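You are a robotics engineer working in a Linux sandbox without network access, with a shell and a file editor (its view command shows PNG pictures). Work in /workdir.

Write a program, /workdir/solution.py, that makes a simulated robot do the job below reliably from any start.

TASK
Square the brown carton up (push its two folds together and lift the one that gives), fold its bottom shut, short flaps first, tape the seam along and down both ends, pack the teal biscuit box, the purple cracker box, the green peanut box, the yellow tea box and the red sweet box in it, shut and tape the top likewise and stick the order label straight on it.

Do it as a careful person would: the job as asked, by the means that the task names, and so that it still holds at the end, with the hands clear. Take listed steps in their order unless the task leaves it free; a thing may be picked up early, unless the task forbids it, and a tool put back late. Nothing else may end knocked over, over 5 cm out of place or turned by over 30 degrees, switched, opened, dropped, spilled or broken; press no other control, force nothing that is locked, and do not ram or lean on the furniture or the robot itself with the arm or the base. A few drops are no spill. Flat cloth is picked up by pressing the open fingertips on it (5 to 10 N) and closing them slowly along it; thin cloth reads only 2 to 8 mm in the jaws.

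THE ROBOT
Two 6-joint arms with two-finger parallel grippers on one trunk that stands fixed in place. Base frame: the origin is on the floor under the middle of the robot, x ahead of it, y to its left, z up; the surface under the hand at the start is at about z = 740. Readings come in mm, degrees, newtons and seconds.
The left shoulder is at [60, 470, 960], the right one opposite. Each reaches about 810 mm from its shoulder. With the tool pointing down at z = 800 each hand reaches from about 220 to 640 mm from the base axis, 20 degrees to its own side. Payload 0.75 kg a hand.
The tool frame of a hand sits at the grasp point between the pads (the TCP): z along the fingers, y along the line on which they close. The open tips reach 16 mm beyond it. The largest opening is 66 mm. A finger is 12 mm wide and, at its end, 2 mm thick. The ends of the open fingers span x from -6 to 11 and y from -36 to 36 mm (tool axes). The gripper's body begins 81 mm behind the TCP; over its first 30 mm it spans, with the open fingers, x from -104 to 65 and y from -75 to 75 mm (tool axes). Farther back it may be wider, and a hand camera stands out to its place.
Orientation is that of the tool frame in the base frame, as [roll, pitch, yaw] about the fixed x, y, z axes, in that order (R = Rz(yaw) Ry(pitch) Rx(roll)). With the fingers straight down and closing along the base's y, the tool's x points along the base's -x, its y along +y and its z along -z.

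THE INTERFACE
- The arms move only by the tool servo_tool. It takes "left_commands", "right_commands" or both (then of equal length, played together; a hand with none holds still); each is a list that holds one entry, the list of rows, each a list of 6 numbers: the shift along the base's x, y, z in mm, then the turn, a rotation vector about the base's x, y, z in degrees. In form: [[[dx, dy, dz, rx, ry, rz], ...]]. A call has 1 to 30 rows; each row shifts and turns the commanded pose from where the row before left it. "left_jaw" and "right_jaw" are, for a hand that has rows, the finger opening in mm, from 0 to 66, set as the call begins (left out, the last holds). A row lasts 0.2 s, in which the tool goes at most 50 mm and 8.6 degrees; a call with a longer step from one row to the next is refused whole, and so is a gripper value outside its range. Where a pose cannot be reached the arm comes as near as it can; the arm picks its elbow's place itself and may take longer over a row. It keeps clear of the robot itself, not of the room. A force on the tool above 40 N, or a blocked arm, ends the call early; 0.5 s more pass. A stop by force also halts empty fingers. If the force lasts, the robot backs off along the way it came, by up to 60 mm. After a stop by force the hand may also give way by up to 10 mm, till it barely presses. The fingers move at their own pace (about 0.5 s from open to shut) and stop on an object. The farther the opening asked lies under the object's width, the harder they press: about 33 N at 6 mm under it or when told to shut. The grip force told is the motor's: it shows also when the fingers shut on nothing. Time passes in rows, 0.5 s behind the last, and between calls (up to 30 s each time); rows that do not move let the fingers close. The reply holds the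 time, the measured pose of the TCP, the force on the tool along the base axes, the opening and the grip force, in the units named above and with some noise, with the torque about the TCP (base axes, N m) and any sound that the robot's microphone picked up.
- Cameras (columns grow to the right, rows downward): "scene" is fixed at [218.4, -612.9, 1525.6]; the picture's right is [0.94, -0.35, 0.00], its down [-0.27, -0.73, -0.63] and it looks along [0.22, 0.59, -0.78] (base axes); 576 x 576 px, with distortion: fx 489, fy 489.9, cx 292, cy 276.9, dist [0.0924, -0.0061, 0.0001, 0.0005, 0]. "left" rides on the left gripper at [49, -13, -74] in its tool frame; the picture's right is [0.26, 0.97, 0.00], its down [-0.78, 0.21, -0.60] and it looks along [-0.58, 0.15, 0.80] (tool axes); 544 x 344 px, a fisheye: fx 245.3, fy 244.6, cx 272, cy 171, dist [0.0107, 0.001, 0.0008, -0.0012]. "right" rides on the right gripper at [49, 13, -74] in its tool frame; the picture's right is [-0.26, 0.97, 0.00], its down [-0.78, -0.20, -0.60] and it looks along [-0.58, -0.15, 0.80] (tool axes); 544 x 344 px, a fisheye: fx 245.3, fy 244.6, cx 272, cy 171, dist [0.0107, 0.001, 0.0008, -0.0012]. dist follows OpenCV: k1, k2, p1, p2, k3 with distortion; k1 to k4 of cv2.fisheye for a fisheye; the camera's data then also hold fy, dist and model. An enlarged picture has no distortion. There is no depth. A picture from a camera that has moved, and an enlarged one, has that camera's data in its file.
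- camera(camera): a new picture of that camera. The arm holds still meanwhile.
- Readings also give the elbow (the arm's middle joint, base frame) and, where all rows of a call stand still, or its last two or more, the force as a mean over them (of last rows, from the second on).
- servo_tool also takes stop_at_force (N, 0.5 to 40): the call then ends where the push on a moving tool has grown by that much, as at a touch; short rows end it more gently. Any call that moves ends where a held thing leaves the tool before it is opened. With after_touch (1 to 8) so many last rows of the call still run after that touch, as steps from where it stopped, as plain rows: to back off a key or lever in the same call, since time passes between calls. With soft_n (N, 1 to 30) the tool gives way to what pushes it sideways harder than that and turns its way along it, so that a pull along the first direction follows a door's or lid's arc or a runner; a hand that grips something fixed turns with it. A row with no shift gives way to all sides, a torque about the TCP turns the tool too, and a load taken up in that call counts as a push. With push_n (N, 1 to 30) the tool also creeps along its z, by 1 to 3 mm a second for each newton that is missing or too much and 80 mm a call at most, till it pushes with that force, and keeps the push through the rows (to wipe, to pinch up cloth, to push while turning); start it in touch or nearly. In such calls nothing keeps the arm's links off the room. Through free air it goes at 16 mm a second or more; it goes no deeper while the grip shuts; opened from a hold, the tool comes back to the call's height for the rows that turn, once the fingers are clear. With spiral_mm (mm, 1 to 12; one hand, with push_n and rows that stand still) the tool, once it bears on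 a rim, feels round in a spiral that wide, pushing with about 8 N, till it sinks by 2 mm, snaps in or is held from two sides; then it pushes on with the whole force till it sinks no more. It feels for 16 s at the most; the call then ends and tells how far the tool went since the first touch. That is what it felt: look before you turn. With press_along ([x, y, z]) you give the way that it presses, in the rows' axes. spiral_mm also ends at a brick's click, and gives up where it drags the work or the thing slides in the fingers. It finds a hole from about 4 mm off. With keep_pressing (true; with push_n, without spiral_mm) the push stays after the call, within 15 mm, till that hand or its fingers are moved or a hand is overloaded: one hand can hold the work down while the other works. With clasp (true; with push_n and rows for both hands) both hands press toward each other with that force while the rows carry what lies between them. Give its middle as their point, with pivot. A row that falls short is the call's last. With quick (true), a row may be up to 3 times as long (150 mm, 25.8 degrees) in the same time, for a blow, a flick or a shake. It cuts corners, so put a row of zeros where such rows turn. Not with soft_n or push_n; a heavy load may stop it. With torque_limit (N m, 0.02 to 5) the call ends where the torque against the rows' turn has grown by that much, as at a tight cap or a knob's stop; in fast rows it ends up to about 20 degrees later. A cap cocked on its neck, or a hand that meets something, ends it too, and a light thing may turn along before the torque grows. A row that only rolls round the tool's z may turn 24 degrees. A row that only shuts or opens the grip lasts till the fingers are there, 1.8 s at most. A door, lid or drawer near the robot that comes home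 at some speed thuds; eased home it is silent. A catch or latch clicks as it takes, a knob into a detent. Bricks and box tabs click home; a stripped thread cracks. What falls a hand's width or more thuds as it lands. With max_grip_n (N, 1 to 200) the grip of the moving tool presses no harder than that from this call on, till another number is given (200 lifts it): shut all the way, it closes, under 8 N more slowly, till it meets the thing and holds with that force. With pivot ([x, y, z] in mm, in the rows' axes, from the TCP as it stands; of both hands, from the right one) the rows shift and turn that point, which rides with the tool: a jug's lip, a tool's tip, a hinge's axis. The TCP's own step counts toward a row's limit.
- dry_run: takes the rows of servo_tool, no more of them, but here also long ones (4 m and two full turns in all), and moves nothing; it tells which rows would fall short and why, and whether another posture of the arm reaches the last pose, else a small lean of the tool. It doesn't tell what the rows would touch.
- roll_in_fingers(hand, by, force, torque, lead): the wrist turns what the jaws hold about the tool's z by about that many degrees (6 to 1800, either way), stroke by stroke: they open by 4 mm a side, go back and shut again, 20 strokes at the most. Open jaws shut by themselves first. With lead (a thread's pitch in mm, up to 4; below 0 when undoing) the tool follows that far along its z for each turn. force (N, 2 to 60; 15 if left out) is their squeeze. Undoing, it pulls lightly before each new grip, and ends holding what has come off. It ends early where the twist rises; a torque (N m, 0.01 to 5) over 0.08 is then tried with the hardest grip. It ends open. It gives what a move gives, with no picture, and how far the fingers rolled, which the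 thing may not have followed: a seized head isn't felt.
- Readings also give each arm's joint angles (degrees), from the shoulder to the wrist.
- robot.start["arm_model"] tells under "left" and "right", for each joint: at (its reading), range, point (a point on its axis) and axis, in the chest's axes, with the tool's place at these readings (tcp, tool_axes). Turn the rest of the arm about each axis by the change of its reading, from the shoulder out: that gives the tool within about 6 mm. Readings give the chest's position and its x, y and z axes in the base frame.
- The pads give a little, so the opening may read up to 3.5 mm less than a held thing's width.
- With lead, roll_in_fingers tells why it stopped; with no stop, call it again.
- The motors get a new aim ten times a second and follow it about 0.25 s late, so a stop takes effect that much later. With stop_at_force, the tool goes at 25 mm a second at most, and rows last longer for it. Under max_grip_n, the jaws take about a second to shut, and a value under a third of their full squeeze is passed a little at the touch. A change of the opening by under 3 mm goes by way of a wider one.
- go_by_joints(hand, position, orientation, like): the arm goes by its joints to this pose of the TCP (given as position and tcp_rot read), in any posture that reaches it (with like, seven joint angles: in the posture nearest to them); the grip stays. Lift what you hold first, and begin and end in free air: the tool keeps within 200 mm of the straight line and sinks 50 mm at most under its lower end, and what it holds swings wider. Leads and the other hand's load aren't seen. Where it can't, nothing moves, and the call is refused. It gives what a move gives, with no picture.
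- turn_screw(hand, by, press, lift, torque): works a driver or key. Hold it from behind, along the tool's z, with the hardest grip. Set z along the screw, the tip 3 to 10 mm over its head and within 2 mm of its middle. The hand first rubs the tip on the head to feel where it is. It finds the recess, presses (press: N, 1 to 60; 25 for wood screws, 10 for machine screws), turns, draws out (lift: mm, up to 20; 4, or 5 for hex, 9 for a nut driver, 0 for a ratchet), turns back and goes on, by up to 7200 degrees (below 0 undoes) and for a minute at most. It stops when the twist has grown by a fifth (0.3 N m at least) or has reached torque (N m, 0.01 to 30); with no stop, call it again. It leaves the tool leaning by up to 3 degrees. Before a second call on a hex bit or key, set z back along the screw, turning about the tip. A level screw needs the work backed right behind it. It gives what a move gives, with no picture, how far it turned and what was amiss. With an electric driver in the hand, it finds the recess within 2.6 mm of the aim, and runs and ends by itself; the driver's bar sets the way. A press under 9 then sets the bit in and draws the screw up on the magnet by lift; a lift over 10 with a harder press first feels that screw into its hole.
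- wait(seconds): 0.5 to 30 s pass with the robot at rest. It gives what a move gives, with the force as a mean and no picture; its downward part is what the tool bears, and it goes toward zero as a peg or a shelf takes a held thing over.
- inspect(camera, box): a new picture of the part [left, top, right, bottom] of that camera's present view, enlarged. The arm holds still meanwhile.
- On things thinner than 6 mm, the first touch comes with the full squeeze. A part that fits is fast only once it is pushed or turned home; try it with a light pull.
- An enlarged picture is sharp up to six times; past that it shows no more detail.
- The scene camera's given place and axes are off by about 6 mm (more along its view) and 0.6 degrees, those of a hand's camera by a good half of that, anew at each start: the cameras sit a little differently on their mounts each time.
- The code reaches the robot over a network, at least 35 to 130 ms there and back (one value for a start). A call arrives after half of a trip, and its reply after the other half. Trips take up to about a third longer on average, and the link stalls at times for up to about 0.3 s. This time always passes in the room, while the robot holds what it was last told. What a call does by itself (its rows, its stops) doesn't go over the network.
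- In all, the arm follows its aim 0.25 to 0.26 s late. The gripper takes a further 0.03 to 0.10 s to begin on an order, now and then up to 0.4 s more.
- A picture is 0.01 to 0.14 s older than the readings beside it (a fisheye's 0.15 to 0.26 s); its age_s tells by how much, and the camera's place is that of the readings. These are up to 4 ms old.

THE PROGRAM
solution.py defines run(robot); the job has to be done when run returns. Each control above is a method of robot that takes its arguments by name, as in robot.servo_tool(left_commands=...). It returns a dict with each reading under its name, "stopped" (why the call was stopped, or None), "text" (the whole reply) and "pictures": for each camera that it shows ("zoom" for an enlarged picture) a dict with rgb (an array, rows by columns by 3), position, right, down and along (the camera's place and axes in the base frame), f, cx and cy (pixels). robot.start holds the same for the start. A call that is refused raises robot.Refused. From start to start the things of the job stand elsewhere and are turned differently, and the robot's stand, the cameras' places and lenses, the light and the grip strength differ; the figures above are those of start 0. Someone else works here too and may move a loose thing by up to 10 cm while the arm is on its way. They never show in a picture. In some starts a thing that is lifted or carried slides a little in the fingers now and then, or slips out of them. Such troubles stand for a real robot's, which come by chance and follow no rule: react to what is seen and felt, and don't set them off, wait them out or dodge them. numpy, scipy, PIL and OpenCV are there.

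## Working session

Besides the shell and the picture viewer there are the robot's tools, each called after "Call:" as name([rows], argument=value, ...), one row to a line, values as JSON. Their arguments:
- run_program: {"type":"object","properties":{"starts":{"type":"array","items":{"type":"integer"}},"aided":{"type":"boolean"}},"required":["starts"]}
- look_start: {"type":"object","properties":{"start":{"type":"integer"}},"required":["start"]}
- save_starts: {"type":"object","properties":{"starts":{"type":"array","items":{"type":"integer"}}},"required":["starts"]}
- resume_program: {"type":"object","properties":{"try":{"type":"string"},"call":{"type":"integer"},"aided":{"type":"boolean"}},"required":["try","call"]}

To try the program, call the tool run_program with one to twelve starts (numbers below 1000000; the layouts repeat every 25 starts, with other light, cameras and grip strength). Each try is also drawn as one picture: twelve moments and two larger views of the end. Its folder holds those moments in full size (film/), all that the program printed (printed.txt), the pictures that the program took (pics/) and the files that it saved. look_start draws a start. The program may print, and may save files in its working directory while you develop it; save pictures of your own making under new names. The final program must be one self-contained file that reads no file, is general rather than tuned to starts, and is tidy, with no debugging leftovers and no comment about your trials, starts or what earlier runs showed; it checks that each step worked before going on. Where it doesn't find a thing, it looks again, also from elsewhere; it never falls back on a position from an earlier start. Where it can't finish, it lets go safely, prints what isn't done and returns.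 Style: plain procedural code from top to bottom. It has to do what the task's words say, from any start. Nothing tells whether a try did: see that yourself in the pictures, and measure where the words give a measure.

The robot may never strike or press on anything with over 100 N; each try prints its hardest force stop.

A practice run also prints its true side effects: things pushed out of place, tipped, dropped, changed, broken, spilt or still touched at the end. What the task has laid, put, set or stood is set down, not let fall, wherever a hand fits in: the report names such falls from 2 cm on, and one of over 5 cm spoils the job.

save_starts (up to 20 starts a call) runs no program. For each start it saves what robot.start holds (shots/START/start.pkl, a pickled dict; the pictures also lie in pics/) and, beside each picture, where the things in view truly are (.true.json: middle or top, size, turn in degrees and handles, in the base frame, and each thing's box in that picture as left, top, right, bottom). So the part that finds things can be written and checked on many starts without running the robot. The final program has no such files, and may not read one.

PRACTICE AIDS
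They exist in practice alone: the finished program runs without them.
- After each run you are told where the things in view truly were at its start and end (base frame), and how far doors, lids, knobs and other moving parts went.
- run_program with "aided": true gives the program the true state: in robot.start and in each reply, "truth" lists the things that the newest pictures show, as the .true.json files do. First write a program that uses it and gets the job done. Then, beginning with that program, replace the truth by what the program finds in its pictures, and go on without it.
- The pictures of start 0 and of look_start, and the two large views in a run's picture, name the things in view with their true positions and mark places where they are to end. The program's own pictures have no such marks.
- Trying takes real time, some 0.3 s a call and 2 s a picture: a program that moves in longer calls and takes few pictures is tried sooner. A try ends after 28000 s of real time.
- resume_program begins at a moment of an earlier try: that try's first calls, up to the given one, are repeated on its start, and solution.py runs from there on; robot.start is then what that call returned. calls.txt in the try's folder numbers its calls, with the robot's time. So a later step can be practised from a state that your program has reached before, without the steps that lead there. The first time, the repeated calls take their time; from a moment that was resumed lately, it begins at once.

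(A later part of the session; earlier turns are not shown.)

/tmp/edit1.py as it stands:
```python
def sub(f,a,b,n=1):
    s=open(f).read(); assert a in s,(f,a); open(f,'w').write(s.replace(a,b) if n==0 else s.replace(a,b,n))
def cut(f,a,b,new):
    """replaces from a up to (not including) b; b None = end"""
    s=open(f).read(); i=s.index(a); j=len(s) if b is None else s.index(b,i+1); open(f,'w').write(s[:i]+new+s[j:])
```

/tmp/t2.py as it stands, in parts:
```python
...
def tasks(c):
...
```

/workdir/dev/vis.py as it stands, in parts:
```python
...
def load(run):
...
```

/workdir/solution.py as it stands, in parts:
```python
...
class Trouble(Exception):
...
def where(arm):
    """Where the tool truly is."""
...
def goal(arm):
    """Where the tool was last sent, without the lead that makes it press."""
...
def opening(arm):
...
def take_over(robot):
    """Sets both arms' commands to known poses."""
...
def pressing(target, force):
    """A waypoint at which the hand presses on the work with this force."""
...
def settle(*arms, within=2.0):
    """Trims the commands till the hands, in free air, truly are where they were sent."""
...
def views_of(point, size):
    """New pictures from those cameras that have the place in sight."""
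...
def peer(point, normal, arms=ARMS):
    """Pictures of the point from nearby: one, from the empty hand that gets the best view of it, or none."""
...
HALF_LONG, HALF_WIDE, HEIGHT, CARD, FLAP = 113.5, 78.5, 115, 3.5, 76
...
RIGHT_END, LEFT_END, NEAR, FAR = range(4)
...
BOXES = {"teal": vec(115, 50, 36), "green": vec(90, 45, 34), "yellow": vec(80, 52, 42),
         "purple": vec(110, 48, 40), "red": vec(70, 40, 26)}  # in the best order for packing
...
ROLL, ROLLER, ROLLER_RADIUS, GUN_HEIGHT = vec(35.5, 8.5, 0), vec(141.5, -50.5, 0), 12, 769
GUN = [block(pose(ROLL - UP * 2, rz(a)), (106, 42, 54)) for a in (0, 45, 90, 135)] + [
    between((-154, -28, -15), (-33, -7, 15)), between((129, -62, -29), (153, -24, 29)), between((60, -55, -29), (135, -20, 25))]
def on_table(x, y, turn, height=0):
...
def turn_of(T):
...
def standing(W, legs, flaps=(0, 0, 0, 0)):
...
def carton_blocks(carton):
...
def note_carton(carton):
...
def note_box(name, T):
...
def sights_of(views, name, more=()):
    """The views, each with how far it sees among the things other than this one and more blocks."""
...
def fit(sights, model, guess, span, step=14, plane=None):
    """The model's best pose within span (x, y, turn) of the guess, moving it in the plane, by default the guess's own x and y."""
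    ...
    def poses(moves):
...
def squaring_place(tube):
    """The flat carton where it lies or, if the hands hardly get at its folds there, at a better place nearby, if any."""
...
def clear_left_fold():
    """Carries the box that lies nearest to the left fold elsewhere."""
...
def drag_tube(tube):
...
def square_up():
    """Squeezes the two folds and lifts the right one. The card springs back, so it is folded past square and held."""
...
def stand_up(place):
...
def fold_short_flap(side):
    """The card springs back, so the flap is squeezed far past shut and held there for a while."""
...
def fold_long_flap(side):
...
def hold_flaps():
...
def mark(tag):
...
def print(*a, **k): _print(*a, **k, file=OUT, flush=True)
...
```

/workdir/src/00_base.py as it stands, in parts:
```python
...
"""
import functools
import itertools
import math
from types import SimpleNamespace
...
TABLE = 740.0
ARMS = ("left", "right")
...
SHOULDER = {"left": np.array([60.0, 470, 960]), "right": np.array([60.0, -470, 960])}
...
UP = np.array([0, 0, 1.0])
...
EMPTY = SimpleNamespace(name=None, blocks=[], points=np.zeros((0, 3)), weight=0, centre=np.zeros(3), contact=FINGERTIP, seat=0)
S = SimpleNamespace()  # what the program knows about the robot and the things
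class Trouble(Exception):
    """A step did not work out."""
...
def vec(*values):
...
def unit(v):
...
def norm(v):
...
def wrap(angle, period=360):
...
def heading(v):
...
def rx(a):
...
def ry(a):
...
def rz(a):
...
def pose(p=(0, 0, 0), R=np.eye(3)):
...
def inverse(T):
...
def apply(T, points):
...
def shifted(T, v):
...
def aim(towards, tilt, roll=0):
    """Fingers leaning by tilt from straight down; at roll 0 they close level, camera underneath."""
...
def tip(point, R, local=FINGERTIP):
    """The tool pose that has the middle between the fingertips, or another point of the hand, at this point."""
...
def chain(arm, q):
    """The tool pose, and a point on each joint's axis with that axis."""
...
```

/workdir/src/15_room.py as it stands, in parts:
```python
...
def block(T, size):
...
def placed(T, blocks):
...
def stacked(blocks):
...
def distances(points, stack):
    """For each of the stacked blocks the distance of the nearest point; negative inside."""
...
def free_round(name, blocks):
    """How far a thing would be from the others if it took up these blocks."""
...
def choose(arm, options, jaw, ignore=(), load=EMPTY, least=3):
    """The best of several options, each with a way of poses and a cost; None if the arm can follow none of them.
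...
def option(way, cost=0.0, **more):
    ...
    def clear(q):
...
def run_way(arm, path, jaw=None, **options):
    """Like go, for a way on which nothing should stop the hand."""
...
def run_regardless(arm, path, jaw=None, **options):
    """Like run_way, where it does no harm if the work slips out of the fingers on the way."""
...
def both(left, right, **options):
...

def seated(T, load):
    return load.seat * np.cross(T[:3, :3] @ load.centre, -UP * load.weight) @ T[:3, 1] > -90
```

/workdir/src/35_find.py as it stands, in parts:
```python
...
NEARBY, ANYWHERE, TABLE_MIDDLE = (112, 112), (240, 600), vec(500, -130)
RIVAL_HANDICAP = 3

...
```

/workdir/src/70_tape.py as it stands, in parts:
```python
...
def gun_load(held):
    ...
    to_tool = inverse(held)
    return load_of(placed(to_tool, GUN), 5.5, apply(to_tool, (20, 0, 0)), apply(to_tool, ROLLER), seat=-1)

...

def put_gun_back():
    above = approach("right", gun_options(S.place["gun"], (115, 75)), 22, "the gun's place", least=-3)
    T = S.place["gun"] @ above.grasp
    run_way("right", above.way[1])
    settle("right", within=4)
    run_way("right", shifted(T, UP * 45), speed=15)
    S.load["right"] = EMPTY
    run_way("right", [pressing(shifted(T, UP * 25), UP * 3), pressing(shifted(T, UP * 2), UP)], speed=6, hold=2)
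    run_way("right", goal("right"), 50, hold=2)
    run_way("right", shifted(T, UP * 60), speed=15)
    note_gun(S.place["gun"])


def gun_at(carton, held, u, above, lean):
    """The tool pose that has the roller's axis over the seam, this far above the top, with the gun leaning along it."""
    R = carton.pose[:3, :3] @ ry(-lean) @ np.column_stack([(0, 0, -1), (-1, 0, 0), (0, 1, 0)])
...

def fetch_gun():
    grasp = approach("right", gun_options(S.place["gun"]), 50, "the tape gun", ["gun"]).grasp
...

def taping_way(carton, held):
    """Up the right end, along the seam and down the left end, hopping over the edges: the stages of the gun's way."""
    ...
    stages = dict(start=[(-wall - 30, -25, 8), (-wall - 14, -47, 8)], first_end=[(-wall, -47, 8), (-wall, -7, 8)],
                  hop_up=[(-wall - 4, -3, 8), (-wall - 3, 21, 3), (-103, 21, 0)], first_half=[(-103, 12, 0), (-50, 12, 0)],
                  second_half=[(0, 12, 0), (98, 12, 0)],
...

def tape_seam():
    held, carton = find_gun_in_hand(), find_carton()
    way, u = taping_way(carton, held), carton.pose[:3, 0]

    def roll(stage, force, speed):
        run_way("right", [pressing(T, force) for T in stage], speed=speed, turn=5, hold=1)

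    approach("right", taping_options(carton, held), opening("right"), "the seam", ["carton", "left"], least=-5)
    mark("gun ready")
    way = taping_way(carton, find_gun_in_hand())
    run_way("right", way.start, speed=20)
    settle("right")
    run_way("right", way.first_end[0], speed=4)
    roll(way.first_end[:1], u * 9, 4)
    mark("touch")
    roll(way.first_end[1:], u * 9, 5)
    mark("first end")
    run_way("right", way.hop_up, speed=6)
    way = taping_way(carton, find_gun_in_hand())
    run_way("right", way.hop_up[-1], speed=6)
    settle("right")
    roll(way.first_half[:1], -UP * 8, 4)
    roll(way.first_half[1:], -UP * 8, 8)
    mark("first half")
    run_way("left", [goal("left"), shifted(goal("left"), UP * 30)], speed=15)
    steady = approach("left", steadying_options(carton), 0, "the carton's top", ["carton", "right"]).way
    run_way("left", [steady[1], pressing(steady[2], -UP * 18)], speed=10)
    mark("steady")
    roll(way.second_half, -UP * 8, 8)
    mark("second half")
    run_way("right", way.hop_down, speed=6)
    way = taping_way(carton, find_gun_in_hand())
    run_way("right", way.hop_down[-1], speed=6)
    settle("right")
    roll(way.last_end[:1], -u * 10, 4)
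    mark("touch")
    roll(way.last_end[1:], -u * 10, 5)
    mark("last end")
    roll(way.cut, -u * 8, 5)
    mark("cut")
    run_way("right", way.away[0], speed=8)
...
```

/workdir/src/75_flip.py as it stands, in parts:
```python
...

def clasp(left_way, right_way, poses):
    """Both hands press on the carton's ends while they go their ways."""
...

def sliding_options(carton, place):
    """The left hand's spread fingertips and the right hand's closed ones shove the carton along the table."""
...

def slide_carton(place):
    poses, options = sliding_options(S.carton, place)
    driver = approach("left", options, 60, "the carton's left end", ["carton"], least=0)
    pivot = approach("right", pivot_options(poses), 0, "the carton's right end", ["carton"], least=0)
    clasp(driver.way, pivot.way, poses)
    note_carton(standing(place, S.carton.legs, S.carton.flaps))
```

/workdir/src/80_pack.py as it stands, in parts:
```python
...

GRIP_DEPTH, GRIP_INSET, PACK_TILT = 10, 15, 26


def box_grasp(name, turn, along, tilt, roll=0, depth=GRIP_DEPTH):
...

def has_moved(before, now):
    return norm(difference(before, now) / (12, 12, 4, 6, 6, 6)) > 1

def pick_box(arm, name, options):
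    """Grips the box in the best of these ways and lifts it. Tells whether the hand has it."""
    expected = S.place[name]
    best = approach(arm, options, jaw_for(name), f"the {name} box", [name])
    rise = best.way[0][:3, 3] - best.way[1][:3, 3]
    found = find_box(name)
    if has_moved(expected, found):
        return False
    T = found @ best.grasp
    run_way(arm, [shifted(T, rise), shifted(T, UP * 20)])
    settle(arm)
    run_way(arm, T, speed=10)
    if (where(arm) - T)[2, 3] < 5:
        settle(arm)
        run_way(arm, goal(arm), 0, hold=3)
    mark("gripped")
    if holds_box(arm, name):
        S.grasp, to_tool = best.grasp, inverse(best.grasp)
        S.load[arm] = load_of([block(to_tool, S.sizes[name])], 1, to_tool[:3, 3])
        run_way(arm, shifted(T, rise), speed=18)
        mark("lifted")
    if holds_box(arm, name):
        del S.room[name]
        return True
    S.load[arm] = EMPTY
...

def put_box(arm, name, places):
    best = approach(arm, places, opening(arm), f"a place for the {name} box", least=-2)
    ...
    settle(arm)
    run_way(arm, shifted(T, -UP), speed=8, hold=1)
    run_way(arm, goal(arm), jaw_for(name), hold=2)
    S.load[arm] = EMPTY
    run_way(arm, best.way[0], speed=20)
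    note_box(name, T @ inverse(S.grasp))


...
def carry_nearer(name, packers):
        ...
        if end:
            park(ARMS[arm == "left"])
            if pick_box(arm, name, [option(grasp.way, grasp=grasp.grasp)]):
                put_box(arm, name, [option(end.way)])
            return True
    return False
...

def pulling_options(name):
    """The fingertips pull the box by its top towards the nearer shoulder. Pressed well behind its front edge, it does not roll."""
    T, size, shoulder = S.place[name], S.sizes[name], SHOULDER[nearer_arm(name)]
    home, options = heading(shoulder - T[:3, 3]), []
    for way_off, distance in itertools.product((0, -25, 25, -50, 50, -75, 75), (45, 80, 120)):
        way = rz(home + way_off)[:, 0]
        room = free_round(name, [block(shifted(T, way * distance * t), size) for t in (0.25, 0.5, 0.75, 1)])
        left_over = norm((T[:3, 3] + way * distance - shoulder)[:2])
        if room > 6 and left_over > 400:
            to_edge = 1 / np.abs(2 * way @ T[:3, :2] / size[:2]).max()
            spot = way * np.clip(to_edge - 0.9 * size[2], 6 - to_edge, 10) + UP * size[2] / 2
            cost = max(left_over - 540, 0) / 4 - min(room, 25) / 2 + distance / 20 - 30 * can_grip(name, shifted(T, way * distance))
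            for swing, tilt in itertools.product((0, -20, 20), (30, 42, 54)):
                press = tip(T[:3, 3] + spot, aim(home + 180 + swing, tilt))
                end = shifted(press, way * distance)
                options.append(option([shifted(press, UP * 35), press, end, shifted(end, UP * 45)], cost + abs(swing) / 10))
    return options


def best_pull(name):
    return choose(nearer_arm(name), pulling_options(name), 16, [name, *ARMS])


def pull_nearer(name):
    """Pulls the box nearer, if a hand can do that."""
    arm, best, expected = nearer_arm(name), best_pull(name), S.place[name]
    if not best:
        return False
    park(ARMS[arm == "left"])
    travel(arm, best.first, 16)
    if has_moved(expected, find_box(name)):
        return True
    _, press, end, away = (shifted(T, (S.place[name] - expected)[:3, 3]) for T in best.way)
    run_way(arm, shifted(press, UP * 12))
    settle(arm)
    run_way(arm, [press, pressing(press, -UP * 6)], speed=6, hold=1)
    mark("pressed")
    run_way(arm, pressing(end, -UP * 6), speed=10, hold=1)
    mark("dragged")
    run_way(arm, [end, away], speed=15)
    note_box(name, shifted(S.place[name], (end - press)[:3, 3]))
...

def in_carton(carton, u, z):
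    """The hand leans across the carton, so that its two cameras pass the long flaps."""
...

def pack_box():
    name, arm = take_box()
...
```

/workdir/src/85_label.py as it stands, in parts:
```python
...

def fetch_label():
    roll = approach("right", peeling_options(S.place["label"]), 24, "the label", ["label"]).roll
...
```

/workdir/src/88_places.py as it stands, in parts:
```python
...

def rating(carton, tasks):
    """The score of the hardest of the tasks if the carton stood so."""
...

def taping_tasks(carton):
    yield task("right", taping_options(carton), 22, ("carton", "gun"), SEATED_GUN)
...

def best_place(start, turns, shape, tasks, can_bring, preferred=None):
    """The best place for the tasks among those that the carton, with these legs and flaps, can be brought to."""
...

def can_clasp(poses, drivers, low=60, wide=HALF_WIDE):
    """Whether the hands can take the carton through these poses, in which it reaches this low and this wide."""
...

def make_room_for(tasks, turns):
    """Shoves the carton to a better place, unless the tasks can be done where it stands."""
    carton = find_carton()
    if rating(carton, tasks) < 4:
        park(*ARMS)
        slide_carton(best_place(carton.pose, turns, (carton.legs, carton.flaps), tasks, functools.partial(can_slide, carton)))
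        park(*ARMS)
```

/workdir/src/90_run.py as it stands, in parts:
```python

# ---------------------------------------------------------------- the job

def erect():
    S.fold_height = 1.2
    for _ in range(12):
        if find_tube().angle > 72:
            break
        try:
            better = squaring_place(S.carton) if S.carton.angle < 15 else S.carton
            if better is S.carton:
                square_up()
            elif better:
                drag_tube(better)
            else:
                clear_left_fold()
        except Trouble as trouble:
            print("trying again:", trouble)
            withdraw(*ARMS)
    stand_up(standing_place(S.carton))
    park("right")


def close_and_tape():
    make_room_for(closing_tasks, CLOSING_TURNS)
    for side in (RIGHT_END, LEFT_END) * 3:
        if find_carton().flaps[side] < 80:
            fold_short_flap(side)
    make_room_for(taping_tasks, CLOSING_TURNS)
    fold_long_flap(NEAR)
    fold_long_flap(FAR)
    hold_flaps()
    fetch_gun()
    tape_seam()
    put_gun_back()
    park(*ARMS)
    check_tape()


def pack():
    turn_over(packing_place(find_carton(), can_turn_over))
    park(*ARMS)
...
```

```bash
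cd /workdir && python3 - <<'E'
exec(open('/tmp/edit1.py').read())
f='src/70_tape.py'
sub(f,'return load_of(placed(to_tool, GUN)','return load_of("gun", placed(to_tool, GUN)')
cut(f,'def put_gun_back','def gun_at','''def put_gun_back():
    home = S.home["gun"]
    above = approach("right", gun_options(home, (115, 75)), 22, "the gun's place", least=-3)
    T = home @ above.grasp
    run_way("right", above.way[1])
    settle("right", within=4)
    run_way("right", shifted(T, UP * 45), speed=15)
    S.load["right"] = EMPTY
    note_place("gun", S.home.pop("gun"))
    run_regardless("right", [pressing(shifted(T, UP * 25), UP * 3), pressing(shifted(T, UP * 2), UP)], speed=6, hold=2)
    run_way("right", goal("right"), 50, hold=2)
    run_way("right", shifted(T, UP * 60), speed=15)


''')
cut(f,'def fetch_gun','def taping_way','''def holds_gun():
    return 16 < opening("right") < 30


def fetch_gun():
    """Gripped lightly, the gun swings to its seat as it is lifted."""
    T = close_in("right", "gun", gun_options(S.place["gun"]), 50).way[-1]
    S.mislaid.add("gun")
    run_way("right", shifted(T, UP * 40))
    settle("right")
    run_way("right", T, speed=12)
    run_way("right", T, 0, hold=6, max_grip_n=18)
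    mark("gun gripped")
    if not holds_gun():
        raise Trouble("the fingers missed the gun's handle")
    S.home.setdefault("gun", S.place["gun"])
    run_way("right", [pressing(shifted(T, UP * 30), UP * 4), pressing(shifted(T, UP * 125), UP * 5.5)], speed=12)
    run_way("right", pressing(goal("right"), UP * 5.5), 0, hold=2, max_grip_n=200)
    S.force["right"] = np.zeros(3)
    take_up("right", SEATED_GUN)
    S.held = GUN_HELD
    mark("gun lifted")
    measure_gun()


def measure_gun():
    """Finds how the gun sits in the hand."""
    guess = where("right") @ inverse(S.held)
    sights = sights_of(views_of(apply(guess, ROLL), 420), "gun")
    found = fit(sights, gun_model(), guess, (14, 14, 21), 7, guess @ pose(S.held[:3, 3], rx(90)))
    if not holds_gun() or found.parts[0][0] < 0.35:
        raise Trouble("the gun does not sit properly in the hand")
    S.held = inverse(found.pose) @ where("right")
    S.load["right"] = gun_load(S.held)


''')
sub(f,"hop_up=[(-wall - 4, -3, 8), (-wall - 3, 21, 3), (-103, 21, 0)], first_half=[(-103, 12, 0), (-50, 12, 0)],","hop_up=[(-wall - 4, -3, 8), (-wall - 3, 27, 3), (-101, 27, 0)], first_half=[(-101, 12, 0), (-50, 12, 0)],")
cut(f,'def tape_seam',None,'''def tape_seam():
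    def roll(stage, force, speed):
        run_way("right", [pressing(T, force) for T in stage], speed=speed, turn=5, hold=1)

    def measured_way():
        measure_gun()
        return taping_way(S.carton, S.held)

    approach("right", taping_options(S.carton, S.held), opening("right"), "the seam", ["carton", "left"], least=-5)
    look_again("carton")
    way, u = measured_way(), S.carton.pose[:3, 0]
    mark("gun ready")
    run_way("right", way.start, speed=20)
    settle("right")
    run_way("right", way.first_end[0], speed=4)
    roll(way.first_end[:1], u * 9, 4)
    mark("touch")
    roll(way.first_end[1:], u * 9, 5)
    mark("first end")
    run_way("right", way.hop_up, speed=6)
    way = measured_way()
    run_way("right", shifted(way.hop_up[-1], -UP * 5), speed=6)
    settle("right")
    roll(way.first_half[:1], -UP * 8, 4)
    mark("landed")
    roll(way.first_half[1:], -UP * 8, 8)
    mark("first half")
    if norm(apply(where("right") - goal("right"), S.load["right"].contact)) > 18:
        raise Trouble("the roller did not get on to the carton's top")
    run_way("left", [goal("left"), shifted(goal("left"), UP * 30)], speed=15)
    steady = approach("left", steadying_options(S.carton), 0, "the carton's top", ["carton", "right"]).way
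    run_way("left", [steady[1], pressing(steady[2], -UP * 18)], speed=10)
    mark("steady")
    roll(way.second_half, -UP * 8, 8)
    mark("second half")
    run_way("right", way.hop_down, speed=6)
    way = measured_way()
    run_way("right", way.hop_down[-1], speed=6)
    settle("right")
    roll(way.last_end[:1], -u * 10, 4)
    mark("touch")
    roll(way.last_end[1:], -u * 10, 5)
    mark("last end")
    roll(way.cut, -u * 8, 5)
    mark("cut")
    run_way("right", way.away[0], speed=8)
    run_way("right", way.away[1:], speed=20)
    mark("away")
    run_way("left", steady[::-1], speed=20)


def bare_places():
    """Where along the seam and down the ends the pictures show no tape."""
    views, top, bare = views_near("carton"), S.carton.pose @ pose(UP * (S.carton.legs + HEIGHT)), []
    places = {f"{side} half of the seam": (top @ pose(R=rz(turn)), 15, 100) for side, turn in (("left", 0), ("right", 180))}
    places |= {f"{side} end": (top @ pose(R=rz(turn)) @ pose((HALF_LONG, 0, 0), ry(90)), 14, 34) for side, turn in (("left", 0), ("right", 180))}
    for what, (face, start, end) in places.items():
        def contrasts():
            return [contrast for view in views if (contrast := tape_shows(view, face, start, end)) is not None]

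        if max(contrasts(), default=0) < TAPE_CONTRAST:
            views += peer(apply(face, (start, 0, 0)), face[:3, 2])
        if max(contrasts(), default=1) < TAPE_CONTRAST:
            bare.append(what)
    return bare
''')
sub('src/35_find.py',"RIVAL_HANDICAP = 3","RIVAL_HANDICAP, TAPE_CONTRAST = 3, 0.16")
sub('src/15_room.py','''def seated(T''','''def take_up(arm, load):
    S.load[arm] = load
    S.room.pop(load.name, None)
    S.mislaid.discard(load.name)


def seated(T''')
f='src/75_flip.py'
cut(f,'def clasp(','def sliding_options','''def clasp(poses, drivers):
    """Both hands press on the carton's ends while they take it through the poses."""
    ways = [approach("left", drivers, 60, "the carton's left end", ["carton"], least=0).way,
            approach("right", pivot_options(poses), 0, "the carton's right end", ["carton"], least=0).way]
    correction = look_again("carton")
    left_way, right_way = (list(correction @ way) for way in ways)
    left, right = ([pressing(T, sign * CLASP_FORCE * C[:3, 0]) for T, C in zip(way[1:], poses)]
                   for way, sign in ((left_way, -1), (right_way, 1)))
    settle(*ARMS)
    both([left_way[1], left[0]], [right_way[1], right[0]], speed=6, hold=2)
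    mark("clasped")
    both(left[1:], right[1:], speed=11, turn=5, hold=2)
    mark("moved")
    both(left_way[-2:], right_way[-2:], speed=8)


def turn_over(place):
    before = S.carton
    try:
        clasp(turning_over(before.pose, place, 0), driver_options(before.pose, place))
    finally:
        S.rivals = [before, standing(place, 0)]
    note_carton(S.rivals.pop())


''')
cut(f,'def slide_carton',None,'''def slide_carton(place):
    park(*ARMS)
    clasp(*sliding_options(S.carton, place))
    note_carton(changed(S.carton, pose=place))
    park(*ARMS)
    find("carton")
''')
f='src/80_pack.py'
cut(f,'def has_moved','def put_box','''def pick_box(arm, name, options):
    """Grips the box in the best of these ways and lifts it."""
    park(ARMS[arm == "left"])
    best = close_in(arm, name, options, jaw_for(name))
    above, T = best.way
    S.mislaid.add(name)
    run_way(arm, [above, shifted(T, UP * 20)])
    settle(arm)
    run_way(arm, T, speed=10)
    if (where(arm) - T)[2, 3] < 5:
        settle(arm)
        run_way(arm, goal(arm), 0, hold=3)
    mark("gripped")
    if not holds_box(arm, name):
        raise Trouble(f"the fingers missed the {name} box")
    run_way(arm, pressing(above, UP), speed=18)
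    mark("lifted")
    if not holds_box(arm, name):
        raise Trouble(f"the {name} box slipped out of the fingers")
    S.held, S.force[arm], to_tool = best.grasp, np.zeros(3), inverse(best.grasp)
    take_up(arm, load_of(name, [block(to_tool, S.sizes[name])], 1, to_tool[:3, 3]))


''')
sub(f,'''    run_way(arm, shifted(T, -UP), speed=8, hold=1)
    run_way(arm, goal(arm), jaw_for(name), hold=2)
    S.load[arm] = EMPTY
    run_way(arm, best.way[0], speed=20)
    note_box(name, T @ inverse(S.grasp))
''','''    run_regardless(arm, shifted(T, -UP), speed=8, hold=1)
    S.load[arm] = EMPTY
    note_place(name, T @ inverse(S.held))
    run_way(arm, goal(arm), jaw_for(name), hold=2)
    run_way(arm, best.way[0], speed=20)
''')
sub(f,'''            park(ARMS[arm == "left"])
            if pick_box(arm, name, [option(grasp.way, grasp=grasp.grasp)]):
                put_box(arm, name, [option(end.way)])
''','''            pick_box(arm, name, [option(grasp.way, grasp=grasp.grasp)])
            put_box(arm, name, [option(end.way)])
''')
cut(f,'def pulling_options','def in_carton','''def pulling_options(name):
    """The fingers' undersides bear on a far edge of the box's top and pull it to where it can be gripped, or at least nearer."""
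    T, size, shoulder = S.place[name], S.sizes[name], SHOULDER[nearer_arm(name)]
    outwards, options = heading(T[:3, 3] - shoulder), []
    for side, slant, distance in itertools.product(range(4), (0, -18, 18, -35, 35), (45, 80, 120)):
        edge = T @ pose(R=rz(90 * side)) @ pose((size[side % 2] / 2, 0, size[2] / 2))
        pull = rz(turn_of(edge) + slant)[:, 0] * -distance
        if abs(wrap(turn_of(edge) - outwards)) > 75:
            continue
        room = free_round(name, [block(shifted(T, pull * t), size) for t in (0.25, 0.5, 0.75, 1)])
        before, after = (norm((T[:3, 3] + step - shoulder)[:2]) for step in (0, pull))
        if room < 6 or after < 400 or not ((handy := can_grip(name, shifted(T, pull))) or after < before - 35):
            continue
        cost = max(after - 540, 0) / 4 - min(room, 25) / 2 + distance / 20 + abs(slant) / 8 - 30 * handy
        for along, swing, tilt in itertools.product((0, -0.28, 0.28), (0, -20, 20), (38, 46, 54)):
            press = tip(apply(edge, (0, along * size[1 - side % 2], 0)), aim(outwards + swing, tilt), UNDERSIDE)
            askew, end = abs(wrap(turn_of(edge) - outwards - swing)), shifted(press, pull)
            if askew < 60:
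                options.append(option([shifted(press, UP * 40), press, end, shifted(end, UP * 50)], cost + askew / 10 + abs(along) * 12))
    return options


def best_pull(name):
    return choose(nearer_arm(name), pulling_options(name), 4, [name, *ARMS])


def pull_nearer(name):
    """Pulls the box nearer, if a hand can do that."""
    arm, best = nearer_arm(name), best_pull(name)
    if not best:
        return False
    park(ARMS[arm == "left"])
    _, press, end, away = close_in(arm, name, [option(best.way)], 4).way
    pull = (end - press)[:3, 3]
    S.mislaid.add(name)
    run_way(arm, shifted(press, UP * 14))
    settle(arm)
    run_way(arm, [press, pressing(press, -UP * 5)], speed=6, hold=1)
    mark("pressed")
    run_way(arm, pressing(end, unit(pull) * 2 - UP * 5), speed=10, hold=1)
    mark("dragged")
    run_way(arm, [end, away], speed=15)
    note_place(name, shifted(S.place[name], pull))
    find(name)
    return True


def next_box():
    """The next box to pack and the arm for it, after moving boxes or the carton where that is needed."""
    names = [name for name in BOXES if name not in S.packed]
    for _ in range(10):
        packers = packers_of(S.carton)
        for group in (names[:-1], names[-1:]) if packers else ():
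            for name in group:
                if arm := packer_for(name, S.place[name], packers, 10):
                    return name, arm
            if any(carry_nearer(name, packers) for name in group) or any(map(pull_nearer, group)):
                break
        else:
            slide_carton(packing_place(S.carton, can_slide))
    raise Trouble("the hands cannot get at the remaining boxes")


''')
sub(f,"GRIP_DEPTH, GRIP_INSET, PACK_TILT = 10, 15, 26\n","GRIP_DEPTH, GRIP_INSET, PACK_TILT = 10, 15, 26\nUNDERSIDE = vec(12.3, 0, 0)\n")
cut(f,'def pack_box',None,'''def lies_in_carton(name, views):
    inside = S.carton.pose @ pose(UP * 55)
    return any(colour_area(view, name, inside, (HALF_LONG - 8, HALF_WIDE - 8)) > 500 for view in views)


def pack_box():
    name, arm = next_box()
    pick_box(arm, name, packing_grasps(name, S.place[name]))
    lowered, pushed, stays = slot([S.sizes[box][1] for box in S.packed + [name]])
    floor = 8 + (max(S.sizes[box][2] for box in S.packed[2:]) if len(S.packed) == 4 else 0)
    height = max(57, floor + 2 - apply(in_carton(standing(np.eye(4), 0), 0, 0), S.load[arm].points)[:, 2].min())
    way = [in_carton(S.carton, u, z) for u, z in ((0, 262), (lowered, height + 45), (lowered, height))]
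    above, inside, down = close_in(arm, "carton", [option(way)], opening(arm), least=-2).way
    run_way(arm, above)
    settle(arm, within=4)
    run_way(arm, inside, speed=20)
    settle(arm)
    mark("in")
    run_regardless(arm, down, speed=8)
    mark("down")
    if pushed != lowered:
        run_regardless(arm, in_carton(S.carton, pushed, height), speed=8, hold=1)
        mark("pushed")
        run_regardless(arm, in_carton(S.carton, stays, height), speed=12)
    run_way(arm, goal(arm), S.sizes[name][1] + 11, hold=2)
    S.load[arm] = EMPTY
    S.packed.append(name)
    mark("released")
    run_way(arm, [in_carton(S.carton, stays, height + 45), in_carton(S.carton, 0, 235)], speed=25)
    views = views_near("carton")
    if not (lies_in_carton(name, views) or lies_in_carton(name, peer(middle_of("carton"), UP))):
        S.doubts.append(f"the {name} box was not seen in the carton")
    spot("carton", views)
''')
f='src/85_label.py'
cut(f,'def fetch_label',None,'''def peel_label():
    best = close_in("right", "label", peeling_options(S.place["label"]), 24)
    before, at, *away = best.way
    run_way("right", before)
    settle("right")
    run_way("right", at, speed=10)
    settle("right")
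    run_way("right", at, 0, hold=3)
    mark("pinched")
    run_way("right", away, speed=8)
    mark("peeled")
    if spot("label", views_near("label"), (14, 14)):
        raise Trouble("the label stayed on its feeder")
    hanging = block(inverse(at) @ shifted(S.place["label"], vec(0, 0, -30)), (100, 76, 64))
    S.load["right"], S.pinch_roll = load_of("label", [hanging], 0, np.zeros(3)), best.roll


def press_label(tilt, *spots):
    for along in spots:
        run_way("left", [dab(S.carton, along, 11, tilt), pressing(dab(S.carton, along, 0, tilt), -UP * 10)], speed=10, hold=2)
        if along != spots[-1]:
            run_way("left", dab(S.carton, along, 11, tilt), speed=15)


def lay_label():
    """The left hand holds the label down while the right one lets go of it."""
    _, ready, *arc, out, away = close_in("right", "carton", laying_options(S.carton, S.pinch_roll), 0, least=-5).way
    run_way("right", ready)
    settle("right")
    mark("ready")
    S.load["right"] = EMPTY
    run_regardless("right", arc, speed=5, hold=2)
    mark("laid")
    press_label(approach("left", dabbing_options(S.carton), 44, "the label", ["carton", "right"]).tilt, 0)
    mark("held")
    run_way("right", shifted(arc[-1], UP * 4), 8, hold=2)
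    run_way("right", out, speed=5)
    mark("out")
    run_way("right", away)
    park("right")
    run_way("left", [goal("left"), shifted(goal("left"), UP * 70)], speed=20)


def smooth_label():
    tilt = approach("left", dabbing_options(S.carton), 44, "the label", ["carton"]).tilt
    press_label(tilt, -17, -34, -50, 17, 34, 50)
    run_way("left", dab(S.carton, 50, 70, tilt))
    mark("dabbed")


def label_is_straight():
    def shows(views):
        found = fit(sights_of(views, "carton"), label_model(False), label_place(S.carton), (28, 28, 20), 7)
        return found.parts[1][0] > 0.4 and abs(wrap(turn_of(found.pose) - turn_of(S.carton.pose))) < 6

    return shows(views_near("carton")) or shows(peer(label_place(S.carton)[:3, 3], UP))
''')
f='src/88_places.py'
cut(f,'def rating','def taping_tasks','''def task_scores(carton, tasks):
    """The scores that the tasks would have if the carton stood so, one after the other."""
    scores, blocks = tasks(carton), carton_blocks(carton)
    while True:
        noted, S.room["carton"] = S.room["carton"], blocks
        score, S.room["carton"] = next(scores, None), noted
        if score is None:
            return
        yield score


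def rating(carton, tasks):
    """The score of the hardest of the tasks."""
    worst = math.inf
    for score in task_scores(carton, tasks):
        if (worst := min(worst, score)) == -math.inf:
            break
    return worst


''')
cut(f,'def best_place','def can_clasp','''def ranked_places(start, turns, shape, tasks):
    """Places for a carton with these legs and flaps, the best for the tasks first. A place is rated only as far as needed."""
    queue = []
    for k, (x, y, turn) in enumerate(itertools.product((375, 395, 415, 435), range(-270, 131, 20), turns)):
        carton = standing(on_table(x, y, turn), *shape)
        room = free_round("carton", carton_blocks(carton))
        if room > 15 and y < S.leftmost - 60:
            penalty = norm((carton.pose - start)[:3, 3]) / 70 + abs(x - 410) / 12 - min(room, 45) / 4
            heapq.heappush(queue, (-math.inf, k, penalty, carton.pose, task_scores(carton, tasks)))
    while queue:
        cost, k, penalty, place, scores = heapq.heappop(queue)
        if (score := next(scores, None)) is None:
            yield place
        elif score > -math.inf:
            heapq.heappush(queue, (max(cost, penalty - score), k, penalty, place, scores))


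def best_place(start, turns, shape, tasks, can_bring, preferred=None):
    """The best place among those that the carton can be brought to, if possible a preferred one."""
    ranked = filter(can_bring, ranked_places(start, turns, shape, tasks))
    best = next(ranked, None)
    if best is None:
        raise Trouble("there is no good place for the carton")
    return next(filter(preferred, itertools.islice(itertools.chain([best], ranked), 25)), best) if preferred else best


''')
sub('src/00_base.py',"import itertools\n","import heapq\nimport itertools\n")
cut(f,'def make_room_for',None,'''def make_room_for(tasks, turns):
    """Shoves the carton to a better place, unless the tasks can be done where it stands."""
    carton = S.carton
    if rating(carton, tasks) < 4:
        slide_carton(best_place(carton.pose, turns, (carton.legs, carton.flaps), tasks, functools.partial(can_slide, carton)))
''')
open('src/90_run.py','w').write('''

# ---------------------------------------------------------------- the job

def recover(arms=ARMS):
    """After a mishap the hands get clear, put back what they carry and park; then what has gone astray is looked for."""
    for arm in arms:
        name = S.load[arm].name
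        if name in (*BOXES, "gun") and opening(arm) < 12:
            below = where(arm) @ inverse(S.held)
            S.load[arm] = EMPTY
            note_place(name, on_table(*below[:2, 3], turn_of(below), S.place[name][2, 3] - TABLE))
            S.mislaid.add(name)
        if not parked(arm):
            back_off(arm)
    for arm in arms:
        name = S.load[arm].name
        if name == "gun":
            put_gun_back()
        elif name in BOXES:
            put_box(arm, name, [from_above(S.place[name] @ S.held)])
    park(*arms)
    for name in sorted(S.mislaid):
        if name in BOXES and distances(middle_of(name)[None], stacked(S.room["carton"])).min() < 60 and S.carton.legs == 0:
            if lies_in_carton(name, peer(middle_of("carton"), UP)):
                S.packed.append(name)
                S.mislaid.remove(name)
                del S.room[name]
                continue
        find(name)


def attempt(step, tries, arms=ARMS):
    for k in range(1, tries + 1):
        try:
            if k > 1:
                recover(arms)
            return step()
        except Trouble as trouble:
            if k == tries:
                raise
            print(f"Trying again: {trouble}.")


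def erect():
    for _ in range(8):
        park(*ARMS)
        find("carton")
        if S.carton.legs:
            return
        if S.carton.angle > 72:
            stand_up(standing_place(S.carton))
        elif S.carton.angle > 15 or (better := squaring_place(S.carton)) is S.carton:
            square_up()
        elif better:
            drag_tube(better.pose)
        else:
            clear_left_fold()
    raise Trouble("the carton does not stand yet")


def fold_short_flaps():
    find("carton")
    for side in (RIGHT_END, LEFT_END):
        if S.carton.flaps[side] < 80:
            make_room_for(closing_tasks, CLOSING_TURNS)
            fold_short_flap(side)
            find("carton")
    if min(S.carton.flaps[:2]) < 80:
        raise Trouble("a short flap stands open")


def fold_long_flaps():
    find("carton")
    make_room_for(taping_tasks, CLOSING_TURNS)
    for side in (NEAR, FAR):
        fold_long_flap(side)
        find("carton")
    hold_flaps()
    find("carton")
    if min(S.carton.flaps) < 80:
        raise Trouble("a long flap stands open")


def tape_shut():
    """Tells where tape is missing afterwards."""
    attempt(fold_long_flaps, 3)
    attempt(fetch_gun, 4, ["right"])
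    S.rivals = [with_flaps(S.carton, {NEAR: 50, FAR: 50})]
    tape_seam()
    put_gun_back()
    park(*ARMS)
    S.rivals = [with_flaps(S.carton, {NEAR: 50, FAR: 50})]
    find("carton")
    if min(S.carton.flaps) < 80:
        raise Trouble("the tape does not hold the flaps")
    return bare_places()


def close_and_tape():
    attempt(fold_short_flaps, 5)
    if attempt(tape_shut, 3):
        S.doubts += [f"no tape was seen on the {place}" for place in attempt(tape_shut, 3)]


def turn_upright():
    find("carton")
    if S.carton.legs:
        turn_over(packing_place(S.carton, can_turn_over))
        park(*ARMS)
        find("carton")
    if S.carton.legs:
        raise Trouble("the carton is still bottom up")


def pack():
    while len(S.packed) < len(BOXES):
        count = len(S.packed)
        attempt(lambda: len(S.packed) > count or pack_box(), 6)
    park(*ARMS)


def fetch_label():
    find("carton")
    make_room_for(labelling_tasks, SQUARE_TURNS + (110, 120))
    peel_label()


def stick_label():
    if S.load["right"].name:
        lay_label()
    smooth_label()
    park(*ARMS)


def label():
    attempt(fetch_label, 4)
    attempt(stick_label, 3)
    find("carton")
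    if not label_is_straight():
        S.doubts.append("the label was not seen straight on the carton")


def run(robot):
    steps = [("finding the things", lambda: attempt(find_everything, 2)), ("squaring the carton up", lambda: attempt(erect, 12)),
             ("shutting and taping its bottom", close_and_tape), ("turning it over", lambda: attempt(turn_upright, 3)),
             ("packing the boxes", pack), ("shutting and taping its top", close_and_tape), ("labelling it", label)]
    take_over(robot)
    try:
        while steps:
            steps[0][1]()
            del steps[0]
    except Trouble as trouble:
        print(f"Stopped: {trouble}. Not done: {', '.join(what for what, _ in steps)}.")
        S.mislaid.clear()
        with contextlib.suppress(Trouble):
            recover()
    for doubt in S.doubts:
        print(f"Not confirmed: {doubt}.")
''')
sub('src/00_base.py',"import functools\n","import contextlib\nimport functools\n")
E
python3 tools/build.py && python3 -m pyflakes solution.py 2>&1 | grep -v "'mark'" | head -20
```

```text
python3.13: No module named pyflakes
```

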